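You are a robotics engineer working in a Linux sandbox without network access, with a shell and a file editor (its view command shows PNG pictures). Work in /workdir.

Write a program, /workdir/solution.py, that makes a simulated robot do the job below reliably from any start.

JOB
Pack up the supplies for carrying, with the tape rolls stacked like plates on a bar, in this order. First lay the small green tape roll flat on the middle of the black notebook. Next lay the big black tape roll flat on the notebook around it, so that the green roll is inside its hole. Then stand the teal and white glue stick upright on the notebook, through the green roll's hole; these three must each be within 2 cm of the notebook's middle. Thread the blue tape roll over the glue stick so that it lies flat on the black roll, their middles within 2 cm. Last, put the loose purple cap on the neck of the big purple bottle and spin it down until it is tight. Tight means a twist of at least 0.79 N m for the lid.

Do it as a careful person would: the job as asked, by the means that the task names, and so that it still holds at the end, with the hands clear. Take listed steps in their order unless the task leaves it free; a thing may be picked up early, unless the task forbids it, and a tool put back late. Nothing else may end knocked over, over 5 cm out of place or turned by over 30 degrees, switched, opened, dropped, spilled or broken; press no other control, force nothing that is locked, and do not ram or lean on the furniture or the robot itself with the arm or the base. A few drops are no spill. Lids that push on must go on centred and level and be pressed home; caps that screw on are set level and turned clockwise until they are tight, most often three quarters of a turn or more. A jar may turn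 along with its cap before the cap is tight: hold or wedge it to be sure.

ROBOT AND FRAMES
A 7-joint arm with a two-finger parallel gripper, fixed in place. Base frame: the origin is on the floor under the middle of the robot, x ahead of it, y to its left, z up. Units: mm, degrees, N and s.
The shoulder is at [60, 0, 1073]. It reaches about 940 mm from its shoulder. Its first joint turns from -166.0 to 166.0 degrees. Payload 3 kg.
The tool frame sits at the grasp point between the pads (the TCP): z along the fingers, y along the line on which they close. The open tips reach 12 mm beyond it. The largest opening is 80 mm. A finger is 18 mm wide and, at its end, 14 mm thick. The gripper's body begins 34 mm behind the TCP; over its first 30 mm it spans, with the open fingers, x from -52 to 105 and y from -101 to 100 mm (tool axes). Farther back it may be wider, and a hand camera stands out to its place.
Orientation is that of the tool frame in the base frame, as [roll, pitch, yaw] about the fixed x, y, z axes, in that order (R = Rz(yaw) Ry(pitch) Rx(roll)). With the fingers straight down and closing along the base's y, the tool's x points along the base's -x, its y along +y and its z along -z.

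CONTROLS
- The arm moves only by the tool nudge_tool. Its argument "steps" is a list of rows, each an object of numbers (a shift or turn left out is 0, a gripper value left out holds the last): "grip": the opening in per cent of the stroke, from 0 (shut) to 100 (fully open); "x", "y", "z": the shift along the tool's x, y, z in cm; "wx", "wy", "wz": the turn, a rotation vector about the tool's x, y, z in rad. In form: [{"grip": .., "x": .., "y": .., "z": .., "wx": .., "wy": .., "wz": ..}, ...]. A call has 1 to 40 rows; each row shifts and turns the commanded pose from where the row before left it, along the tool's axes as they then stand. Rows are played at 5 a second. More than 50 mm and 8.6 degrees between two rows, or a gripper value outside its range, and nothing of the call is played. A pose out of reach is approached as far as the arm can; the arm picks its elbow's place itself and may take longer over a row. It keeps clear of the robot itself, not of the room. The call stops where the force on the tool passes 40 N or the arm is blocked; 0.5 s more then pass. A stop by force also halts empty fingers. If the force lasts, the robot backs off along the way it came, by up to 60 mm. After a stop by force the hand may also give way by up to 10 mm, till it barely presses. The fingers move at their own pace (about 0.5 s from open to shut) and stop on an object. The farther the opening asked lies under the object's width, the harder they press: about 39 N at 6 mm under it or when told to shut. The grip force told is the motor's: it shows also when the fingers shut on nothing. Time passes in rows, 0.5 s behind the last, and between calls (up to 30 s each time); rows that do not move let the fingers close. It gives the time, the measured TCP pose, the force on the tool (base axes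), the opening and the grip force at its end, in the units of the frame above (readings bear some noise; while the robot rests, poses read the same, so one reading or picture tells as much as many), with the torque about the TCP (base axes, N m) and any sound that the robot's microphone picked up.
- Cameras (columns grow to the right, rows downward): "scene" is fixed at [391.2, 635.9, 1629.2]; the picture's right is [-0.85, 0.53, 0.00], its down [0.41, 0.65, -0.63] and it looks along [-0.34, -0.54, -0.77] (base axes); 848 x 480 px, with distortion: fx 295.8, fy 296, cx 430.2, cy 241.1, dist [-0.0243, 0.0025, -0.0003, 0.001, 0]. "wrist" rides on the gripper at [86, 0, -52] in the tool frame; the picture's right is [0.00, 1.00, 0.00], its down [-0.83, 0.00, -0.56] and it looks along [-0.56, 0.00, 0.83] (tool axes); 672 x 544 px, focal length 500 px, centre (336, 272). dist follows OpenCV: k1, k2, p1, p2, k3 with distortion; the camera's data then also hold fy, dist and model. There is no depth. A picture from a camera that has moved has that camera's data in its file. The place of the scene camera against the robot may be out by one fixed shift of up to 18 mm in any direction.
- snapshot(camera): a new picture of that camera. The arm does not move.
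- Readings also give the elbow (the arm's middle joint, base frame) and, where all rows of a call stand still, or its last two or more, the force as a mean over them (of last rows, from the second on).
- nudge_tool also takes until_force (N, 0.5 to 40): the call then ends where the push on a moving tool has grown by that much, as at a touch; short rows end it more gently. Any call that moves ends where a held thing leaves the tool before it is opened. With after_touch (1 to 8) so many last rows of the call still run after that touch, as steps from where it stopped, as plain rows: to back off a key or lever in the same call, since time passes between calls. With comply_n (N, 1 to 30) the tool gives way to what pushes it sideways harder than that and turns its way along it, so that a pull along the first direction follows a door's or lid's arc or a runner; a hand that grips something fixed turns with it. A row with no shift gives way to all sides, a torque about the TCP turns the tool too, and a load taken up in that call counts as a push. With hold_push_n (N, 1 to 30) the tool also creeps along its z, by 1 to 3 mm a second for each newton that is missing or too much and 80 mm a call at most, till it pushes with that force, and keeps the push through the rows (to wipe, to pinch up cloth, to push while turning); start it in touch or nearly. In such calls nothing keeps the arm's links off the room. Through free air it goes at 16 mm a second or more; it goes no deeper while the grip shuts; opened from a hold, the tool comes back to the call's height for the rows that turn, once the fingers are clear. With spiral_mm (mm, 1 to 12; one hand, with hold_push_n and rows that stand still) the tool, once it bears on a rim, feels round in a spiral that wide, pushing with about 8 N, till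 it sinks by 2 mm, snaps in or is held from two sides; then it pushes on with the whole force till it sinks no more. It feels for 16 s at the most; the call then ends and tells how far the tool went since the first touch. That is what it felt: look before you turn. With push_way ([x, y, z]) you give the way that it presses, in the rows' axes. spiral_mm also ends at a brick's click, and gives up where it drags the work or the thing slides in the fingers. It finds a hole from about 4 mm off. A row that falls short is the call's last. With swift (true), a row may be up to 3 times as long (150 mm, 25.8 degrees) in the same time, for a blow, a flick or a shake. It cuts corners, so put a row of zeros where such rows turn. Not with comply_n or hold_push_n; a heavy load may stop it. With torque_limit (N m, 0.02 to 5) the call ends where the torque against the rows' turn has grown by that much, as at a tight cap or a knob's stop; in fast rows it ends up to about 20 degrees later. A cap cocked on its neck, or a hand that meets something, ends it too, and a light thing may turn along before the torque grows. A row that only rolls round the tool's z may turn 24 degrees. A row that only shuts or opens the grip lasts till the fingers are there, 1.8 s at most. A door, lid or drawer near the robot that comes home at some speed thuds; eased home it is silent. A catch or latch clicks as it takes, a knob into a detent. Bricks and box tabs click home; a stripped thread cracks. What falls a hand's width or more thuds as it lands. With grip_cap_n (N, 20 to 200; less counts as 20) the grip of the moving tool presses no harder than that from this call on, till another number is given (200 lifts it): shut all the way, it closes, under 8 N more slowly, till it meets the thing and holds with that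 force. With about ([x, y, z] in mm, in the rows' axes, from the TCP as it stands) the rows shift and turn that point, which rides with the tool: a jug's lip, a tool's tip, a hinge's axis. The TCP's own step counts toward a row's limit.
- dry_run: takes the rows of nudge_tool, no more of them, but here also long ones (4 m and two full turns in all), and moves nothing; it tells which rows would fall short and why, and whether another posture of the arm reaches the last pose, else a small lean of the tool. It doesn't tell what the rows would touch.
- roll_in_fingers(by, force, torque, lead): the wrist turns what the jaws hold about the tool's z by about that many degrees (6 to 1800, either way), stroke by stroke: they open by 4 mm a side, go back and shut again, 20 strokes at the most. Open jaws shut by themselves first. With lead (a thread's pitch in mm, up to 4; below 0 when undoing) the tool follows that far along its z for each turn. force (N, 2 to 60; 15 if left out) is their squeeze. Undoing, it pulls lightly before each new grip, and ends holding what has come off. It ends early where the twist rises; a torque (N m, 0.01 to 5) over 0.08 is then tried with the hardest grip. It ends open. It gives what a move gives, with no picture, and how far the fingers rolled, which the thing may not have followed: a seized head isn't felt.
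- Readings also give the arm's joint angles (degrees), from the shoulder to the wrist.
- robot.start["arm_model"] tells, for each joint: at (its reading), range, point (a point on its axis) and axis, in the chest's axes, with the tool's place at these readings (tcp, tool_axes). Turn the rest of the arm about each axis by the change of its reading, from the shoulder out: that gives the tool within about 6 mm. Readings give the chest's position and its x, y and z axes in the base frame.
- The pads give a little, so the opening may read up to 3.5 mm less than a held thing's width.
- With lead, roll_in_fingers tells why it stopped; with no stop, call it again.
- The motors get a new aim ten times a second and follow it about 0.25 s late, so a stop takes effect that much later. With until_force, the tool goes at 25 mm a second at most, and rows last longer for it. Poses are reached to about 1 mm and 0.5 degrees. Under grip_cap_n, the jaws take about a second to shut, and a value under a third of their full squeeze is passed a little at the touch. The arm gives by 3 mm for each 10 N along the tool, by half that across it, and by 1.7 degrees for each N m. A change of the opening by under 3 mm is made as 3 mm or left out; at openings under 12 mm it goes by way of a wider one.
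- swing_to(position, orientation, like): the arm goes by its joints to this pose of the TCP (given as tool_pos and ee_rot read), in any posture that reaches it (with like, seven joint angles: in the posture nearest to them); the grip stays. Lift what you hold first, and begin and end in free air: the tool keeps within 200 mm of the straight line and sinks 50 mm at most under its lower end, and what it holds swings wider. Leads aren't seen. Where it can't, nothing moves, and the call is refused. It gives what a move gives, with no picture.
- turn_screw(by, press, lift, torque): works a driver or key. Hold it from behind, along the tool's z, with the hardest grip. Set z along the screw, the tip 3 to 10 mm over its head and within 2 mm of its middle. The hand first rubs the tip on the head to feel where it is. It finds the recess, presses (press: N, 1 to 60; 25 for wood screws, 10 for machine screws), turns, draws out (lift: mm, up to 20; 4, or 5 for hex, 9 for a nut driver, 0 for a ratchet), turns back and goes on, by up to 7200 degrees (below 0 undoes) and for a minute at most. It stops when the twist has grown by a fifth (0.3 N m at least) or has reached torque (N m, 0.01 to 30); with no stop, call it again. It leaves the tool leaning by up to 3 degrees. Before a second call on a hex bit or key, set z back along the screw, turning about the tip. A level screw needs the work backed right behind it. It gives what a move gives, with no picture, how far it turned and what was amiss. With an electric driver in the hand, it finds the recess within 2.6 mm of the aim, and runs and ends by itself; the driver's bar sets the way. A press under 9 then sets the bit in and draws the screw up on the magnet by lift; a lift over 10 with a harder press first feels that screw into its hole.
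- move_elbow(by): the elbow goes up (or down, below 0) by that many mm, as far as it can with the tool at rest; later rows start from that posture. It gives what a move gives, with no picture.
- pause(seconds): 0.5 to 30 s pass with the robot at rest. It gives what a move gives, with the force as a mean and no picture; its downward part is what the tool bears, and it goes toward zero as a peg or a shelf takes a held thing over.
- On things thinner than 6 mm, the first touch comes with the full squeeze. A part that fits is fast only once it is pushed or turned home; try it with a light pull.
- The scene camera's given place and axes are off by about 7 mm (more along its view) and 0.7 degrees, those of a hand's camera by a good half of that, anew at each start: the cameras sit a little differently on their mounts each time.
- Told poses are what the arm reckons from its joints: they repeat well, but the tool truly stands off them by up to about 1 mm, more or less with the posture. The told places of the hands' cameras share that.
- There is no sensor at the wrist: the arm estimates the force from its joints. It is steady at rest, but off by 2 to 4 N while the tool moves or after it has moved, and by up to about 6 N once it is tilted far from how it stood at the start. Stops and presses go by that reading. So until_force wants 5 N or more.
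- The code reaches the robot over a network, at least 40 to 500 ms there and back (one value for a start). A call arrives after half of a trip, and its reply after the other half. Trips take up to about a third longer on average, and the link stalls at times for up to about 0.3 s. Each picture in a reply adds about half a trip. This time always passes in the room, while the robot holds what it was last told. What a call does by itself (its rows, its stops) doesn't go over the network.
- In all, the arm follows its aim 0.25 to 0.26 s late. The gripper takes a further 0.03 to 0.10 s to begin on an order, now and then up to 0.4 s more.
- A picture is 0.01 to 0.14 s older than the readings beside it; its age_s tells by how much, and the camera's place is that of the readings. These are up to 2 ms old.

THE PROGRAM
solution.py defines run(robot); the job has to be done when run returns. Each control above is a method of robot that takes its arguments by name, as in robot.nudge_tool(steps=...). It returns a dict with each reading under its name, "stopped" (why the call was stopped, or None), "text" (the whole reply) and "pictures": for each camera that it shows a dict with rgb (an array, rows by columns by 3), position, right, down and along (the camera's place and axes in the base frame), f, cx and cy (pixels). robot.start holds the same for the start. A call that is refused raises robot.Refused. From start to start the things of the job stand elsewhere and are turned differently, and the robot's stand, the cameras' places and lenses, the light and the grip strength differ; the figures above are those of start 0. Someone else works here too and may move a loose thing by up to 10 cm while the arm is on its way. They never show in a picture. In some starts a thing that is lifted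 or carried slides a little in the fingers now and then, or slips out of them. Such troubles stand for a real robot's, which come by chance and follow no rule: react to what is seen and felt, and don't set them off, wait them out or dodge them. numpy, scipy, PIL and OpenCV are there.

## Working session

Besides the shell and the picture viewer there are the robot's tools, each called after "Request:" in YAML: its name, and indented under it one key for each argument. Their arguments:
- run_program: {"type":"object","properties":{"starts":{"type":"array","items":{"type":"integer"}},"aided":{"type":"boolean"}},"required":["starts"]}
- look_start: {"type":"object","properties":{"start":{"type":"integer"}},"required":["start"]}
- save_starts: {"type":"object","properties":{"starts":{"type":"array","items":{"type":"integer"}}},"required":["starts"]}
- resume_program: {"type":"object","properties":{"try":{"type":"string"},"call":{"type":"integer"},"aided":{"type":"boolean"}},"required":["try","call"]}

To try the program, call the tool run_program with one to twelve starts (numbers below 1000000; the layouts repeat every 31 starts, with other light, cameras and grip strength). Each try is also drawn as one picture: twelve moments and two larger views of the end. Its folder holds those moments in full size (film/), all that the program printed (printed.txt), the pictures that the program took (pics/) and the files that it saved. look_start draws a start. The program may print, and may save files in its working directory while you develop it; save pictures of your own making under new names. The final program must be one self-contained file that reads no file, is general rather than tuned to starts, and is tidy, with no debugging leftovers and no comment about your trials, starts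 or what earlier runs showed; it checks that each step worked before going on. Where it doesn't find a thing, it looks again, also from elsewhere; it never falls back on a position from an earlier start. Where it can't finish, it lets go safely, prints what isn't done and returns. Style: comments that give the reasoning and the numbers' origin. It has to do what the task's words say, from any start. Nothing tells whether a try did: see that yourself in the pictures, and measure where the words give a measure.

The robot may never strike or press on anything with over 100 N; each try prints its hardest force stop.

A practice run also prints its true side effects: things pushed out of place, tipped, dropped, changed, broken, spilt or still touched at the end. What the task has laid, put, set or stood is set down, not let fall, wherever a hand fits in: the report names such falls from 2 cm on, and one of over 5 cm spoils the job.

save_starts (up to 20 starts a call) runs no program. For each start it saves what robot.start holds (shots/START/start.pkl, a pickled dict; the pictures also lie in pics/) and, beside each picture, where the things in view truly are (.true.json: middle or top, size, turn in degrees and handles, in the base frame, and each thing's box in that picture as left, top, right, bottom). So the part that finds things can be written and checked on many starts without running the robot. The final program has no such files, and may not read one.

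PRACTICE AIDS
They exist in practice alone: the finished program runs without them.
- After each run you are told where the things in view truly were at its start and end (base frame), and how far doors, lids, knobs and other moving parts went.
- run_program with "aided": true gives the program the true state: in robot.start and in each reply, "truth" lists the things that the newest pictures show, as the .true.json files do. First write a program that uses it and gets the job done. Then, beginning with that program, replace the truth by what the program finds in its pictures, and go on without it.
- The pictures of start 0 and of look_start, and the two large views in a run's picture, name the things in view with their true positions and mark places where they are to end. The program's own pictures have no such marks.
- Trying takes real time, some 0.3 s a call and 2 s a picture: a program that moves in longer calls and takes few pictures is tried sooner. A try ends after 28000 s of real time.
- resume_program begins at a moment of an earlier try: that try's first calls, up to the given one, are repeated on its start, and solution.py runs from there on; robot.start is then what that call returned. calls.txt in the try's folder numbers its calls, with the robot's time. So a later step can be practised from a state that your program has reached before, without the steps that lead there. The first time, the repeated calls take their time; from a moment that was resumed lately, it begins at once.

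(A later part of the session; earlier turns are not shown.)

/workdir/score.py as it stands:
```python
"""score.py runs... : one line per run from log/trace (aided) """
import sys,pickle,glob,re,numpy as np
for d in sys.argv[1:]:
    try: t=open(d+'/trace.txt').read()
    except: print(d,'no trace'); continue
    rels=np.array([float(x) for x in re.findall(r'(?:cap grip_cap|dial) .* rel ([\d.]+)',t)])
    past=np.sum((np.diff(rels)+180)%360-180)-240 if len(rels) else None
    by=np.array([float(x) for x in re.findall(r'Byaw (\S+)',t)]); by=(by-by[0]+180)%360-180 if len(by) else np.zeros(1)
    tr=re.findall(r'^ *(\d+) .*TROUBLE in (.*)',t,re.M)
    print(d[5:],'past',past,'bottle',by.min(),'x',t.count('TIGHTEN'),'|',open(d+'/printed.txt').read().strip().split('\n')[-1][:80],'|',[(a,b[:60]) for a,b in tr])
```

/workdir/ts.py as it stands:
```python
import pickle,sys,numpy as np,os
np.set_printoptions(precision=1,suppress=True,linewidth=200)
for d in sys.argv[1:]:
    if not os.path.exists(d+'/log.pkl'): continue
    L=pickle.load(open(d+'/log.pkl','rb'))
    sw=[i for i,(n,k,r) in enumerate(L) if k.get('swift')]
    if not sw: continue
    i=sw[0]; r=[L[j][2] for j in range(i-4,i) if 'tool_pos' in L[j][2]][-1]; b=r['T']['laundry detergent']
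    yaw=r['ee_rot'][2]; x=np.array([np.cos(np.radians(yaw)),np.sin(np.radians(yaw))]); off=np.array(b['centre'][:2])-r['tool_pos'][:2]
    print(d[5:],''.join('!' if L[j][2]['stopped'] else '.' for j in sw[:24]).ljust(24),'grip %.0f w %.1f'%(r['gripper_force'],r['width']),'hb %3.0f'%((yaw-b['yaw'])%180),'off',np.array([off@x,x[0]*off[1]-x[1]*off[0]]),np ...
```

```bash
cd /workdir; python3 score.py runs/059_*; python3 ts.py runs/059_* runs/058_*; grep -A200 "SCREW_DOWN" runs/059_start68/trace.txt | cut -c1-220 | tail -120
```

```text
059_start64 past 20.0 bottle -26.0 x 4 | Done. | [('400', 'take the fingers missed the blue tape roll')]
059_start65 past 21.0 bottle -25.0 x 5 | Done. | []
059_start68 past 23.0 bottle -28.0 x 14 | Done. | [('402', 'screw_down the cap is not tight yet')]
059_start71 past 24.0 bottle -27.0 x 5 | Done. | [('79', 'take the glue stick slid in the fingers')]
059_start72 past 22.0 bottle -26.0 x 5 | Done. | []
059_start74 past 22.0 bottle -28.0 x 4 | Done. | []
059_start76 past 23.0 bottle -26.0 x 4 | Done. | []
059_start77 past 21.0 bottle -24.0 x 8 | Done. | []
059_start78 past 21.0 bottle -16.0 x 4 | Done. | []
059_start79 past 22.0 bottle -26.0 x 4 | Done. | []
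059_start80 past 21.0 bottle -25.0 x 8 | Done. | []
059_start86 past 23.0 bottle -25.0 x 6 | Done. | []
059_start64 ............             grip 38 w 56.9 hb   7 off [-1.4  1.6] [ 31.5  -2.7  29.3 108.1   1.3  73.6  -8.2] r 553 [0.9, -0.7, 29.1]
059_start65 ...............          grip 36 w 56.8 hb   9 off [ 0.4 -0.1] [ 52.3  21.7  22.3  77.4  -8.1  82.1 -79.2] r 668 [-0.3, -0.9, 30.4]
059_start68 !!!!!!!!!!............   grip 33 w 57.2 hb  11 off [0.3 1.1] [ 31.8   4.3  28.1 100.6  -2.3  74.9  26.9] r 585 [-1.4, -1.4, 29.8]
059_start71 !............            grip 40 w 57.4 hb  12 off [-0.2 -0.7] [54.5  5.4 24.6 99.1 -2.6 75.3 30.5] r 592 [-1.0, 1.1, 29.0]
059_start72 !............            grip 40 w 57.3 hb   6 off [-0.4  0.6] [ 33.4  14.   24.1  88.3  -5.8  78.5 -94.7] r 633 [3.1, 0.3, 29.5]
059_start74 ............             grip 40 w 56.1 hb   9 off [-0.2  0.3] [35.7 12.  31.1 91.8 -6.5 77.4 30.3] r 621 [-2.7, -3.7, 29.4]
059_start76 ............             grip 31 w 56.6 hb   8 off [-1.6 -0. ] [38.8 15.5 31.1 87.4 -8.5 78.5 21. ] r 639 [2.2, 1.0, 28.9]
059_start77 !.....................   grip 41 w 57.5 hb   9 off [1.5 0.4] [ 49.3  19.   20.8  81.2  -6.5  80.6 -62.7] r 657 [3.2, -3.9, 30.2]
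059_start78 ............             grip 37 w 56.2 hb   5 off [-0.  -0.8] [ 50.9  28.1  19.6  67.7  -9.   85.5 -63.8] r 693 [0.7, -6.2, 29.4]
059_start79 ............             grip 37 w 56.3 hb   6 off [-0.3 -0.6] [  4.2  12.5  17.1  89.6  -3.7  78.1 -47.6] r 627 [-3.6, -1.7, 29.9]
059_start80 !!!...............       grip 31 w 57.4 hb  12 off [1.3 0.2] [ 47.6  27.9  25.8  69.1 -11.8  85.3 -77.6] r 691 [-0.9, -2.5, 28.9]
059_start86 !!............           grip 42 w 57.2 hb   6 off [ 2.1 -1.1] [10.5 14.9  1.  85.8 -0.4 78.5 14.5] r 642 [2.5, -3.1, 29.5]
058_start62 ............             grip 38 w 56.6 hb   7 off [-0.2 -0.6] [  45.2    9.6   19.1   93.5   -3.3   77.3 -100. ] r 611 [0.2, -1.9, 28.2]
058_start63 ............             grip 44 w 56.8 hb   4 off [ 1.8 -0. ] [ 41.   15.8  26.2  86.2  -6.8  79.5 -57.4] r 638 [0.4, -0.6, 29.5]
058_start66 ............             grip 30 w 57.3 hb 115 off [ 2.5 -0. ] [36.9 34.3 15.1 58.  -8.7 84.6  2.7] r 729 [-1.7, -3.5, 29.0]
058_start67 ............             grip 35 w 56.8 hb  11 off [2.1 0.5] [49.6 33.8 15.2 58.  -8.7 88.1 14.6] r 717 [0.1, 1.4, 30.0]
058_start69 ............             grip 36 w 56.4 hb   4 off [2.5 0.3] [33.5 12.7 31.2 90.9 -6.9 77.8 24.3] r 621 [-0.1, -2.3, 28.9]
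058_start70 ............             grip 38 w 56.7 hb   1 off [ 0.2 -0.3] [ 52.   29.6  39.2  70.3 -18.2  85.7 -36.4] r 687 [-0.1, -1.7, 28.7]
058_start73 ............             grip 38 w 56.1 hb  21 off [-1.2 -0.2] [ 39.6  20.8  34.6  81.2 -11.9  81.4 -91.4] r 655 [-0.9, -1.0, 28.8]
058_start75 !............            grip 36 w 56.6 hb 130 off [ 3.2 -0.4] [60.4 33.  14.  60.3 -7.8 81.3  2.2] r 732 [2.9, -2.7, 30.2]
058_start81 !!!!!................... grip 38 w 57.0 hb 119 off [-0.3 -0.2] [ 66.4  35.   16.4  59.  -10.   74.8   3.2] r 763 [3.6, -3.5, 29.5]
058_start90 ............             grip 38 w 56.1 hb   4 off [0.2 0.8] [35.3 12.3 29.2 91.2 -6.3 77.6 24.1] r 622 [-0.4, 0.3, 28.9]
058_start91 ............             grip 40 w 56.8 hb 179 off [0.3 0.3] [ 27.4   3.7  25.7 101.1  -1.8  74.8   4.3] r 583 [1.5, 1.3, 30.3]
 130  212.5 SCREW_DOWN
 131  215.0 travel [ 363.6  500.  1230.5  -26.7    0.     0. ] elbow -10
 133  218.7 touch -15.5 z 1165.0 [-0.2, -0.7, 1.6]
 149  233.5   cap grip_cap [ 364.1  499.6 1164.7  -12.9    0.2   -0.3] F [-2.5, -3.0, 11.0] Tz 0.02 w 56.2 B [364.0, 499.0] -150.0 0 lid 1179.0 0 rel 189.0 
 151  235.2   dial -14.00 spin -40.6 Fz 10.9 Tz -0.02 defl 5.9 z 1164.4 Byaw -150.0 rel 217.0
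 157  244.1   cap grip_cap [ 364.1  499.6 1164.4  -12.8    0.1   -0.3] F [-2.9, -2.4, 11.6] Tz -0.12 w 56.2 B [364.0, 499.0] -150.0 0 lid 1179.0 0 rel 217.0 
 159  245.9   dial -14.00 spin -40.5 Fz 12.0 Tz 0.03 defl 7.0 z 1164.2 Byaw -150.0 rel 245.0
 165  255.0   cap grip_cap [ 364.7  500.3 1164.2  -12.9    0.    -0.4] F [1.4, 0.6, 10.3] Tz 0.13 w 56.4 B [364.0, 499.0] -150.0 0 lid 1179.0 0 rel 245.0 
 167  256.7   dial -14.00 spin -40.7 Fz 11.0 Tz 0.09 defl 6.2 z 1163.9 Byaw -150.0 rel 272.0
 173  265.6   cap grip_cap [ 364.2  499.8 1164.   -12.9    0.1   -0.5] F [-2.4, -0.8, 10.0] Tz 0.1 w 56.7 B [364.0, 499.0] -150.0 0 lid 1179.0 0 rel 272.0 
 175  267.3   dial -13.75 spin -40.7 Fz 10.2 Tz 0.16 defl 5.2 z 1163.7 Byaw -150.0 rel 300.0
 181  276.3   cap grip_cap [ 364.6  499.8 1163.7  -12.9    0.1   -0.4] F [0.9, 0.0, 9.4] Tz 0.02 w 57.0 B [364.0, 499.0] -150.0 0 lid 1178.0 0 rel 300.0 
 183  278.0   dial -14.00 spin -40.7 Fz 9.2 Tz -0.05 defl 5.7 z 1163.4 Byaw -150.0 rel 328.0
 189  286.9   cap grip_cap [ 364.3  500.  1163.4  -12.8    0.2   -0.5] F [1.8, -0.4, 11.4] Tz 0.12 w 57.2 B [364.0, 499.0] -150.0 0 lid 1178.0 0 rel 328.0 
 191  288.7   dial -14.00 spin -40.6 Fz 11.9 Tz 0.09 defl 5.5 z 1162.8 Byaw -150.0 rel 356.0
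 197  297.7   cap grip_cap [ 364.5  500.  1162.9  -12.8    0.2   -0.4] F [0.6, 1.6, 10.9] Tz 0.07 w 57.5 B [364.0, 499.0] -150.0 0 lid 1178.0 0 rel 356.0 
 199  299.5   dial -14.00 spin -40.7 Fz 10.3 Tz 0.01 defl 5.4 z 1162.5 Byaw -150.0 rel 24.0
 206  309.6   cap grip_cap [ 364.   499.9 1162.7  -12.8    0.    -0.4] F [-1.9, -2.4, 10.6] Tz 0.11 w 57.5 B [364.0, 499.0] -150.0 0 lid 1177.0 0 rel 24.0 
 208  311.3   dial -13.75 spin -40.3 Fz 11.1 Tz 0.19 defl 6.0 z 1162.3 Byaw -150.0 rel 51.0
 215  321.4   cap grip_cap [ 364.   500.  1162.3  -12.9    0.1   -0.4] F [-2.5, -2.3, 11.6] Tz -0.15 w 57.5 B [364.0, 499.0] -150.0 0 lid 1177.0 0 rel 51.0 
 217  323.1   dial -11.50 spin -40.1 Fz 11.5 Tz 0.33 defl 5.9 z 1162.0 Byaw -152.0 rel 77.0
 224  333.3   cap grip_cap [ 363.6  500.4 1161.9  -13.     0.1   -0.3] F [-1.7, -1.6, 11.2] Tz 0.09 w 57.2 B [364.0, 500.0] -152.0 0 lid 1177.0 0 rel 77.0 
 226  335.0   dial 12.75 spin -40.2 Fz 11.1 Tz 0.33 defl 6.1 z 1162.1 Byaw -177.0 rel 79.0
 231  341.4 TIGHTEN
 235  346.8   cap grip_cap [ 364.2  500.1 1162.   -13.     0.2   -0.4] F [-2.5, -0.6, 10.5] Tz -0.06 w 57.2 B [365.0, 499.0] -151.0 0 lid 1177.0 0 rel 79.0 
 240  352.0   dial 9.00 spin -25.2 Fz 33.2 Tz 0.76 defl 17.8 z 1161.9 Byaw -158.0 rel 84.0
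 247  360.1   dial 8.25 spin -30.5 Fz 30.3 Tz 0.6 defl 17.1 z 1161.9 Byaw -163.0 rel 85.0
 252  367.1   twist 0.70 False
 252  367.1 TIGHTEN
 256  372.8   cap grip_cap [ 364.4  500.1 1161.9  -22.7    0.2   -0.5] F [-4.0, -1.5, 11.4] Tz -0.02 w 57.5 B [365.0, 500.0] -151.0 0 lid 1177.0 0 rel 85.0 
 260  377.0   dial 3.75 spin -35.3 Fz 30.8 Tz 0.59 defl 17.8 z 1162.0 Byaw -163.0 rel 85.0
 267  385.2   dial 3.75 spin -34.1 Fz 0.3 Tz -0.16 defl 0.0 z 1161.8 Byaw -162.0 rel 85.0
 270  388.9   twist 0.70 False
 270  388.9 TIGHTEN
 275  395.4   cap grip_cap [ 365.3  500.7 1161.9  -16.6    0.2   -0.5] F [1.1, 1.3, 12.1] Tz -0.05 w 56.7 B [366.0, 500.0] -151.0 0 lid 1177.0 0 rel 85.0 
 279  399.8   dial 10.50 spin -25.6 Fz 0.9 Tz -0.04 defl 0.0 z 1162.1 Byaw -160.0 rel 85.0
 288  411.0   dial 10.50 spin -34.1 Fz 31.5 Tz 0.64 defl 17.2 z 1161.6 Byaw -169.0 rel 85.0
 294  419.2   twist 0.70 False
 294  419.2 TIGHTEN
 298  424.8   cap grip_cap [ 364.5  500.5 1162.   -26.5    0.1   -0.5] F [-1.8, -0.4, 11.1] Tz 0.05 w 57.5 B [365.0, 500.0] -151.0 0 lid 1177.0 0 rel 86.0 
 303  430.1   dial 0.50 spin -36.9 Fz 1.5 Tz 0.09 defl 0.0 z 1161.9 Byaw -161.0 rel 86.0
 313  442.3   dial 0.50 spin -36.1 Fz 1.3 Tz -0.01 defl 0.0 z 1162.1 Byaw -160.0 rel 86.0
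 316  445.9   twist 0.70 False
 316  445.9 TIGHTEN
 320  451.7   cap grip_cap [ 364.7  501.2 1161.9  -12.6    0.1   -0.5] F [-0.9, -1.7, 12.6] Tz -0.04 w 56.2 B [365.0, 500.0] -151.0 0 lid 1177.0 0 rel 86.0 
 325  456.6   dial 14.75 spin -19.0 Fz 0.6 Tz -0.1 defl 0.0 z 1161.6 Byaw -157.0 rel 86.0
 334  467.8   dial 15.00 spin -13.3 Fz -0.2 Tz 0.02 defl 0.0 z 1161.8 Byaw -152.0 rel 86.0
 337  471.6   twist 0.69 False
 337  471.6 TIGHTEN
 341  477.2   cap grip_cap [ 363.8  501.7 1162.   -22.5    0.2   -0.5] F [-1.5, 2.0, 12.1] Tz -0.15 w 57.5 B [365.0, 501.0] -150.0 0 lid 1177.0 0 rel 86.0 
 345  481.4   dial 3.50 spin -28.2 Fz 3.0 Tz -0.08 defl 0.0 z 1162.1 Byaw -156.0 rel 86.0
 354  492.5   dial 3.50 spin -29.5 Fz 2.2 Tz -0.06 defl 0.0 z 1161.9 Byaw -157.0 rel 86.0
 358  497.1   twist 0.69 False
 358  497.1 TIGHTEN
 363  503.8   cap grip_cap [ 364.8  501.2 1161.9  -16.6    0.    -0.5] F [-3.4, -2.4, 12.2] Tz -0.04 w 56.7 B [366.0, 501.0] -151.0 0 lid 1177.0 0 rel 86.0 
 369  509.7   dial 10.25 spin -29.4 Fz 31.5 Tz 0.64 defl 16.6 z 1161.8 Byaw -163.0 rel 87.0
 376  517.4   dial 10.75 spin -26.5 Fz 1.7 Tz -0.05 defl 0.0 z 1162.0 Byaw -161.0 rel 87.0
 380  521.9   twist 0.66 False
 380  521.9 TIGHTEN
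 384  527.5   cap grip_cap [ 364.4  500.1 1161.9  -26.7    0.1   -0.5] F [-2.1, -1.1, 10.8] Tz -0.11 w 57.5 B [366.0, 500.0] -151.0 0 lid 1177.0 0 rel 86.0 
 389  532.8   dial 0.25 spin -36.4 Fz 1.2 Tz -0.07 defl 0.0 z 1161.9 Byaw -160.0 rel 87.0
 398  544.7   dial 0.00 spin -41.8 Fz 0.8 Tz 0.06 defl 0.0 z 1161.9 Byaw -166.0 rel 86.0
 401  548.6   twist 0.68 False
 402  550.7 TROUBLE in screw_down the cap is not tight yet
 402  550.7 RECOVER
 404  553.4 SCREW_DOWN
 405  554.7 travel [ 363.6  500.  1230.5  -26.7    0.     0. ] elbow -10
 407  558.6 touch -18.5 z 1162.0 [-0.9, 0.2, 1.6]
 423  573.4   cap grip_cap [ 363.4  500.  1161.8  -13.2    0.    -0.6] F [-0.1, -2.7, 13.0] Tz 0.08 w 56.2 B [365.0, 501.0] -151.0 0 lid 1177.0 0 rel 87.0 
 425  575.1   dial 14.00 spin -40.3 Fz 14.8 Tz 0.35 defl 7.8 z 1162.1 Byaw -178.0 rel 87.0
 430  581.7 TIGHTEN
 434  587.0   cap grip_cap [ 363.   500.8 1161.9  -13.1    0.1   -0.3] F [-2.1, -0.3, 13.0] Tz 0.05 w 56.2 B [364.0, 501.0] -151.0 0 lid 1177.0 0 rel 87.0 
 438  591.1   dial 14.25 spin -17.0 Fz 1.0 Tz 0.01 defl 0.0 z 1161.8 Byaw -155.0 rel 87.0
 447  602.3   dial 12.25 spin -25.4 Fz 1.8 Tz -0.22 defl 0.0 z 1162.0 Byaw -162.0 rel 87.0
 451  606.9   twist 0.77 False
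 451  606.9 TIGHTEN
 456  613.1   cap grip_cap [ 362.7  501.6 1162.   -23.4    0.2   -0.5] F [-2.6, -1.0, 12.0] Tz 0.11 w 57.2 B [365.0, 502.0] -152.0 0 lid 1177.0 0 rel 87.0 
 460  617.1   dial 3.75 spin -26.4 Fz -1.4 Tz 0.03 defl 0.0 z 1162.0 Byaw -155.0 rel 87.0
 469  628.1   dial 4.50 spin -24.6 Fz 1.0 Tz 0.01 defl 0.0 z 1161.7 Byaw -154.0 rel 87.0
 472  631.6   twist 0.73 False
 472  631.6 TIGHTEN
 476  636.9   cap grip_cap [ 362.4  502.5 1161.8  -17.5    0.1   -0.6] F [-1.8, 1.3, 9.3] Tz -0.06 w 56.4 B [364.0, 503.0] -152.0 0 lid 1177.0 0 rel 87.0 
 480  641.2   dial 10.25 spin -27.9 Fz 1.8 Tz -0.12 defl 0.0 z 1162.0 Byaw -163.0 rel 87.0
 490  675.1   dial 7.75 spin -35.0 Fz 32.5 Tz 0.55 defl 17.5 z 1161.6 Byaw -168.0 rel 90.0
 495  682.3   twist 0.85 True
 495  682.3 TIGHTEN
 499  687.7   cap grip_cap [ 362.2  501.7 1161.8  -27.1    0.3   -0.5] F [-2.5, -1.7, 11.4] Tz 0.04 w 57.2 B [364.0, 502.0] -152.0 0 lid 1177.0 0 rel 90.0 
 504  692.9   dial 0.25 spin -39.8 Fz 33.1 Tz 0.72 defl 18.3 z 1161.8 Byaw -165.0 rel 90.0
 512  723.8   dial -0.25 spin -45.3 Fz 34.5 Tz 0.32 defl 19.8 z 1161.8 Byaw -169.0 rel 91.0
 517  731.2   twist 0.87 True
 517  731.2 TIGHTEN
 521  736.8   cap grip_cap [ 362.8  500.9 1161.7  -13.2    0.1   -0.6] F [-1.3, -3.3, 10.7] Tz -0.04 w 57.0 B [364.0, 502.0] -152.0 0 lid 1177.0 0 rel 91.0 
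 526  742.0   dial 14.50 spin -26.3 Fz 31.1 Tz 0.38 defl 19.3 z 1161.7 Byaw -165.0 rel 91.0
 534  772.6   dial 12.50 spin -31.0 Fz 33.3 Tz 0.51 defl 19.7 z 1161.9 Byaw -168.0 rel 91.0
 541  781.7   twist 0.96 True
 541  781.7 TIGHTEN
 545  787.5   cap grip_cap [ 362.8  500.9 1161.8  -23.     0.1   -0.5] F [-2.0, -3.1, 12.5] Tz -0.01 w 56.7 B [365.0, 502.0] -151.0 0 lid 1177.0 0 rel 92.0 
 549  791.7   dial 3.50 spin -36.1 Fz 32.2 Tz 0.55 defl 19.6 z 1161.8 Byaw -164.0 rel 92.0
 558  823.5   dial 3.75 spin -41.0 Fz 35.2 Tz 0.45 defl 20.8 z 1162.0 Byaw -170.0 rel 92.0
 565  832.8   twist 0.95 True
 566  834.9 HUNT blue
 567  837.3 travel [ 428.8  306.7 1203.4    0.     0.     0. ] elbow 23
 568  837.3   see blue True [505.3 370.9 983. ] tilt 0 m 0.86 sh 0.86 lvl 909.5 err [-0.7  1.9  0. ] ttilt 0
 568  837.3 HUNT glue
 569  838.8 travel [ 439.   306.6 1191.4    0.     0.     0. ] elbow 21
 570  838.8   see glue True [514.8 370.  971. ] tilt 0 m 0.54 sh 0.79 lvl 909.5 err [-1.2  1.   0. ] ttilt 0
```

```bash
cd /workdir && cat tc.py; python3 tc.py runs/059_start68 233 310 | cut -c1-230
```

```text
import pickle,sys,numpy as np
L=pickle.load(open(sys.argv[1]+'/log.pkl','rb'))
for i in range(int(sys.argv[2]),int(sys.argv[3])):
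    n,k,r=L[i]
    if 'tool_pos' not in r: continue
    T=r['T']; b=T.get('laundry detergent'); l=T.get('lid')
    print(i,r['time'],n,len(k.get('steps',[])),'swift' if k.get('swift') else '',r['tool_pos'],r['ee_rot'],r['ft_force'],r['ft_torque'][2],'w',r['width'],r['gripper_force'],*([b['centre'][:2],b['yaw'],(b['yaw']-l['yaw'])%360] if b and l else []),(r['stopped'] or '')[:90])
233 343.9 nudge_tool 4  [364.1, 500.1, 1162.1] [180.0, 0.3, -134.3] [-0.4, 0.7, 3.2] 0.01 w 79.9 0.0 [365.0, 499.0] -151.0 79.0 
234 345.2 nudge_tool 3  [364.2, 500.3, 1162.0] [179.9, 0.5, -134.3] [-0.8, -0.4, 10.7] 0.01 w 79.9 0.0 [365.0, 499.0] -151.0 79.0 
235 346.8 nudge_tool 1  [364.2, 500.1, 1162.0] [179.8, 0.4, -134.3] [-2.5, -0.6, 10.5] -0.06 w 57.2 33.8 [365.0, 499.0] -151.0 79.0 
236 348.4 nudge_tool 4  [364.2, 500.1, 1162.0] [179.9, 0.5, -134.2] [-2.6, -1.7, 23.7] -0.05 w 57.2 34.0 [365.0, 499.0] -151.0 79.0 
237 349.7 nudge_tool 3  [364.3, 500.1, 1161.9] [179.9, 0.6, -134.2] [-2.2, -1.7, 30.5] 0.0 w 57.2 34.2 [365.0, 499.0] -151.0 79.0 
238 350.6 nudge_tool 1  [364.3, 500.2, 1161.9] [179.9, 0.7, -134.2] [-2.4, -2.3, 34.3] 0.01 w 57.2 34.2 [365.0, 499.0] -151.0 79.0 
239 352.0 nudge_tool 3  [363.6, 501.1, 1161.9] [179.8, 0.7, -146.4] [-0.8, -1.0, 33.2] 0.76 w 57.2 33.5 [364.0, 500.0] -158.0 84.0 
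241 353.5 nudge_tool 2  [363.6, 501.1, 1161.9] [179.8, 0.8, -146.6] [-1.4, -1.4, 29.8] 0.67 w 57.2 33.4 [364.0, 500.0] -158.0 84.0 
242 354.6 nudge_tool 39 swift [364.3, 500.7, 1161.9] [179.8, 0.7, -136.3] [-3.2, -3.2, 0.8] 0.06 w 57.2 33.8 [364.0, 500.0] -149.0 83.0 stopped in row 2: the force on the tool passed its limit at 40 N (the readings are from af
243 356.1 nudge_tool 4  [364.4, 500.7, 1161.9] [179.8, 0.9, -136.3] [-3.6, -4.3, 13.7] 0.07 w 57.2 34.0 [364.0, 500.0] -149.0 83.0 
244 357.7 nudge_tool 4  [364.4, 500.7, 1161.8] [179.9, 0.9, -136.2] [-3.7, -5.1, 26.8] 0.1 w 57.2 33.9 [365.0, 500.0] -149.0 83.0 
245 358.8 nudge_tool 2  [364.4, 500.8, 1161.8] [179.9, 1.0, -136.2] [-3.2, -4.9, 31.7] 0.12 w 57.0 33.6 [365.0, 500.0] -149.0 83.0 
246 360.1 nudge_tool 3  [364.9, 501.1, 1161.9] [179.8, 1.0, -151.8] [-0.9, 0.0, 30.3] 0.6 w 57.0 34.0 [365.0, 500.0] -163.0 85.0 
248 362.9 nudge_tool 8  [364.9, 500.6, 1162.0] [179.9, 0.7, -152.5] [-1.1, 1.5, 3.1] 0.18 w 57.2 34.6 [365.0, 500.0] -164.0 84.0 
249 363.8 nudge_tool 1  [365.2, 500.7, 1161.9] [179.9, 0.7, -152.7] [-1.0, 1.6, 0.0] 0.09 w 57.2 34.7 [365.0, 500.0] -164.0 84.0 
250 365.1 nudge_tool 3  [365.0, 500.4, 1161.9] [179.9, 0.6, -139.9] [0.7, -0.2, -0.3] -0.37 w 57.0 34.1 [365.0, 500.0] -151.0 85.0 
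251 366.2 nudge_tool 1  [364.4, 500.4, 1162.0] [-180.0, 0.2, -139.5] [-1.1, -0.3, 1.9] -0.2 w 79.9 0.1 [365.0, 500.0] -151.0 85.0 
252 367.1 nudge_tool 1  [364.6, 500.3, 1168.9] [-180.0, 0.2, -139.5] [-0.5, -0.5, -1.9] -0.29 w 79.9 0.0 [365.0, 500.0] -151.0 85.0 
253 368.1 nudge_tool 1  [364.7, 500.2, 1168.6] [180.0, 0.2, -144.1] [-0.9, 0.7, -0.6] -0.26 w 79.9 0.0 [365.0, 500.0] -151.0 85.0 
254 369.6 nudge_tool 4  [364.2, 500.0, 1162.2] [-180.0, 0.2, -144.0] [-1.0, 1.8, -0.2] 0.01 w 79.9 0.1 [365.0, 500.0] -151.0 85.0 
255 371.1 nudge_tool 4  [364.3, 500.3, 1161.9] [179.9, 0.6, -144.0] [-1.9, 0.5, 11.1] 0.0 w 79.9 0.0 [365.0, 500.0] -151.0 85.0 
256 372.8 nudge_tool 1  [364.4, 500.1, 1161.9] [179.8, 0.5, -144.0] [-4.0, -1.5, 11.4] -0.02 w 57.5 34.3 [365.0, 500.0] -151.0 85.0 
257 374.3 nudge_tool 4  [364.4, 500.0, 1161.9] [179.8, 0.6, -144.0] [-4.1, -1.9, 24.2] -0.01 w 57.5 34.4 [365.0, 500.0] -151.0 85.0 
258 375.6 nudge_tool 3  [364.5, 500.1, 1161.9] [179.8, 0.7, -144.0] [-4.2, -2.6, 31.8] 0.0 w 57.5 33.1 [365.0, 500.0] -151.0 85.0 
259 377.0 nudge_tool 3  [364.8, 501.3, 1162.0] [179.8, 0.8, -156.6] [-1.4, -0.9, 30.8] 0.59 w 57.5 34.2 [365.0, 501.0] -163.0 85.0 
261 378.3 nudge_tool 1  [364.8, 501.3, 1161.9] [179.8, 0.8, -156.7] [-1.1, -0.3, 30.4] 0.53 w 57.5 33.6 [365.0, 501.0] -163.0 85.0 
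262 379.4 nudge_tool 39 swift [364.4, 501.3, 1162.0] [179.8, 0.9, -143.7] [-3.7, -0.8, -0.7] -0.08 w 57.5 34.3 [364.0, 501.0] -152.0 83.0 stopped in row 2: the force on the tool passed its limit at 40 N (the readings are from af
263 380.9 nudge_tool 4  [364.4, 501.3, 1161.9] [179.8, 1.0, -143.7] [-3.9, -2.2, 12.4] -0.08 w 57.5 34.1 [364.0, 501.0] -152.0 83.0 
264 382.5 nudge_tool 4  [364.4, 501.3, 1161.9] [179.8, 1.1, -143.7] [-3.7, -2.7, 25.0] -0.05 w 57.5 34.2 [364.0, 501.0] -152.0 83.0 
265 383.6 nudge_tool 2  [364.5, 501.3, 1161.9] [179.8, 1.2, -143.7] [-4.2, -3.2, 32.3] -0.03 w 57.5 33.8 [364.0, 501.0] -152.0 83.0 
266 385.2 nudge_tool 4  [364.6, 502.1, 1161.8] [179.9, 1.1, -155.3] [-4.4, -2.1, 0.3] -0.16 w 57.5 34.0 [365.0, 502.0] -162.0 85.0 stopped in row 4: the force on the tool passed its limit at 40 N (the readings are from af
268 386.9 nudge_tool 3  [365.7, 500.6, 1161.8] [179.9, 0.9, -144.6] [-0.5, -0.3, 2.0] -0.24 w 57.5 34.1 [366.0, 500.0] -151.0 85.0 
269 388.0 nudge_tool 1  [364.6, 500.6, 1162.0] [179.9, 0.2, -144.2] [-2.1, 0.8, 2.2] -0.14 w 79.9 0.0 [366.0, 500.0] -151.0 85.0 
270 388.9 nudge_tool 1  [364.4, 500.5, 1167.6] [179.8, 0.2, -144.2] [0.3, -0.3, -2.4] -0.17 w 79.9 0.0 [366.0, 500.0] -151.0 85.0 
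271 390.0 nudge_tool 2  [364.3, 500.5, 1167.5] [179.8, 0.1, -137.9] [-0.6, 1.8, -2.4] -0.25 w 79.9 0.1 [366.0, 500.0] -151.0 85.0 
272 391.6 nudge_tool 4  [364.9, 500.8, 1162.0] [179.9, 0.2, -138.0] [-0.3, 1.1, 3.8] -0.01 w 79.9 0.0 [366.0, 500.0] -151.0 85.0 
273 392.9 nudge_tool 3  [365.0, 501.0, 1161.9] [179.8, 0.5, -138.0] [-2.1, -1.0, 10.0] 0.0 w 79.9 0.1 [366.0, 500.0] -151.0 85.0 
274 393.8 nudge_tool 1  [365.0, 501.1, 1161.9] [179.8, 0.5, -138.0] [-2.3, -1.2, 11.7] -0.02 w 79.9 0.0 [366.0, 500.0] -151.0 85.0 
275 395.4 nudge_tool 1  [365.3, 500.7, 1161.9] [179.8, 0.5, -138.0] [1.1, 1.3, 12.1] -0.05 w 56.7 34.0 [366.0, 500.0] -151.0 85.0 
276 397.0 nudge_tool 4  [365.3, 500.6, 1161.9] [179.8, 0.6, -137.9] [0.7, 0.5, 23.7] -0.04 w 56.7 34.0 [366.0, 500.0] -151.0 85.0 
277 398.3 nudge_tool 3  [365.3, 500.7, 1161.9] [179.9, 0.7, -137.9] [1.1, -2.6, 33.0] 0.06 w 56.7 34.1 [366.0, 500.0] -151.0 85.0 
278 399.8 nudge_tool 3  [364.8, 501.8, 1162.1] [179.9, 0.8, -146.9] [-2.6, -2.7, 0.9] -0.04 w 56.7 34.4 [365.0, 501.0] -160.0 85.0 stopped in row 3: the force on the tool passed its limit at 40 N (the readings are from af
280 401.7 nudge_tool 4  [364.7, 501.8, 1162.1] [179.9, 0.9, -146.9] [-3.0, -4.0, 14.3] -0.03 w 56.7 33.8 [365.0, 501.0] -160.0 85.0 
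281 403.2 nudge_tool 4  [364.8, 501.8, 1162.1] [179.9, 0.9, -146.9] [-2.8, -4.4, 27.1] 0.0 w 56.7 34.3 [365.0, 501.0] -160.0 85.0 
282 404.2 nudge_tool 1  [364.8, 501.9, 1162.1] [179.9, 1.0, -146.8] [-2.9, -4.8, 28.8] 0.02 w 56.7 33.9 [365.0, 501.0] -160.0 85.0 
283 405.2 nudge_tool 39 swift [365.6, 502.4, 1161.8] [179.9, 1.1, -139.7] [-3.9, -2.5, 1.1] -0.13 w 56.7 33.1 [366.0, 502.0] -153.0 86.0 stopped in row 2: the force on the tool passed its limit at 40 N (the readings are from af
284 406.8 nudge_tool 4  [365.6, 502.3, 1161.8] [179.9, 1.2, -139.7] [-3.6, -2.8, 13.6] -0.12 w 56.7 33.3 [366.0, 502.0] -153.0 86.0 
285 408.3 nudge_tool 4  [365.6, 502.3, 1161.7] [179.9, 1.2, -139.7] [-3.3, -3.1, 26.1] -0.08 w 56.7 33.7 [366.0, 502.0] -153.0 86.0 
286 409.4 nudge_tool 2  [365.6, 502.4, 1161.7] [-180.0, 1.3, -139.6] [-3.5, -3.7, 31.8] -0.08 w 56.7 33.7 [366.0, 502.0] -153.0 86.0 
287 411.0 nudge_tool 4  [365.4, 501.7, 1161.6] [179.9, 1.1, -155.4] [-0.1, -0.2, 31.5] 0.64 w 56.7 33.9 [366.0, 501.0] -169.0 85.0 
289 413.7 nudge_tool 8  [365.6, 501.3, 1161.7] [179.9, 0.9, -156.4] [1.4, 1.0, 2.6] 0.11 w 56.7 33.5 [366.0, 501.0] -170.0 85.0 
290 414.7 nudge_tool 1  [365.5, 501.3, 1161.7] [179.9, 0.7, -156.4] [1.4, 1.1, 1.5] 0.15 w 56.7 34.2 [366.0, 501.0] -170.0 85.0 
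291 415.6 nudge_tool 1  [365.6, 501.0, 1162.0] [179.9, 0.6, -156.6] [1.7, 1.1, 0.4] -0.03 w 56.7 33.7 [366.0, 501.0] -170.0 86.0 
292 417.1 nudge_tool 4  [364.4, 500.8, 1161.9] [179.9, 0.5, -137.6] [-0.7, 0.9, 0.8] -0.15 w 56.7 33.8 [365.0, 500.0] -151.0 86.0 
293 418.2 nudge_tool 1  [364.4, 500.7, 1162.1] [179.9, 0.5, -137.1] [1.1, -0.3, 1.2] -0.02 w 79.7 0.0 [365.0, 500.0] -151.0 86.0 
294 419.2 nudge_tool 1  [364.7, 500.7, 1168.0] [179.9, 0.5, -137.1] [-0.4, 1.2, -1.1] -0.07 w 79.7 0.1 [365.0, 500.0] -151.0 86.0 
295 420.3 nudge_tool 2  [364.8, 500.5, 1168.1] [179.9, 0.5, -147.7] [-1.4, 1.3, -1.1] -0.14 w 79.7 0.1 [365.0, 500.0] -151.0 86.0 
296 421.8 nudge_tool 4  [364.5, 500.5, 1162.2] [179.9, 0.5, -147.6] [-2.1, 0.9, 0.5] 0.06 w 79.7 0.0 [365.0, 500.0] -151.0 86.0 
297 423.2 nudge_tool 3  [364.6, 500.6, 1162.0] [179.9, 0.7, -147.6] [-2.2, 0.1, 11.0] 0.07 w 79.7 0.1 [365.0, 500.0] -151.0 86.0 
298 424.8 nudge_tool 1  [364.5, 500.5, 1162.0] [179.9, 0.5, -147.8] [-1.8, -0.4, 11.1] 0.05 w 57.5 34.2 [365.0, 500.0] -151.0 86.0 
299 426.3 nudge_tool 4  [364.5, 500.5, 1162.0] [179.9, 0.6, -147.8] [-1.9, -1.0, 23.9] 0.04 w 57.5 33.6 [365.0, 500.0] -151.0 86.0 
300 427.7 nudge_tool 3  [364.5, 500.6, 1162.0] [179.9, 0.7, -147.8] [-2.1, -2.0, 31.4] 0.04 w 57.5 34.6 [365.0, 500.0] -151.0 86.0 
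301 428.6 nudge_tool 1  [364.6, 500.6, 1162.0] [179.9, 0.8, -147.8] [-2.1, -2.0, 33.0] 0.08 w 57.5 33.7 [365.0, 500.0] -151.0 86.0 
302 430.1 nudge_tool 3  [365.9, 500.7, 1161.9] [179.9, 0.8, -158.3] [-1.2, -1.0, 1.5] 0.09 w 57.5 34.3 [366.0, 500.0] -161.0 86.0 stopped in row 3: the force on the tool passed its limit at 40 N (the readings are from af
304 432.0 nudge_tool 4  [365.8, 500.9, 1161.9] [179.9, 0.8, -158.3] [-0.4, -3.0, 14.1] 0.1 w 57.5 34.0 [366.0, 500.0] -161.0 86.0 
305 433.5 nudge_tool 4  [365.9, 500.7, 1161.9] [179.8, 0.9, -158.3] [-0.4, -3.6, 27.1] 0.07 w 57.5 33.9 [366.0, 500.0] -161.0 86.0 
306 434.5 nudge_tool 1  [365.9, 500.7, 1161.9] [179.8, 1.0, -158.4] [-0.4, -3.9, 29.6] 0.0 w 57.5 34.0 [366.0, 500.0] -161.0 86.0 
307 435.6 nudge_tool 39 swift [364.9, 501.9, 1162.1] [179.8, 1.1, -147.4] [1.1, 0.4, 0.0] -0.01 w 57.5 34.0 [365.0, 502.0] -151.0 85.0 stopped in row 2: the force on the tool passed its limit at 40 N (the readings are from af
308 437.1 nudge_tool 4  [364.9, 501.9, 1162.1] [179.8, 1.1, -147.4] [-2.6, -3.3, 13.5] -0.03 w 57.5 34.3 [365.0, 502.0] -151.0 85.0 
309 438.6 nudge_tool 4  [365.0, 501.9, 1162.1] [179.9, 1.2, -147.3] [-2.3, -3.3, 25.6] 0.0 w 57.5 34.2 [365.0, 502.0] -151.0 85.0 
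```

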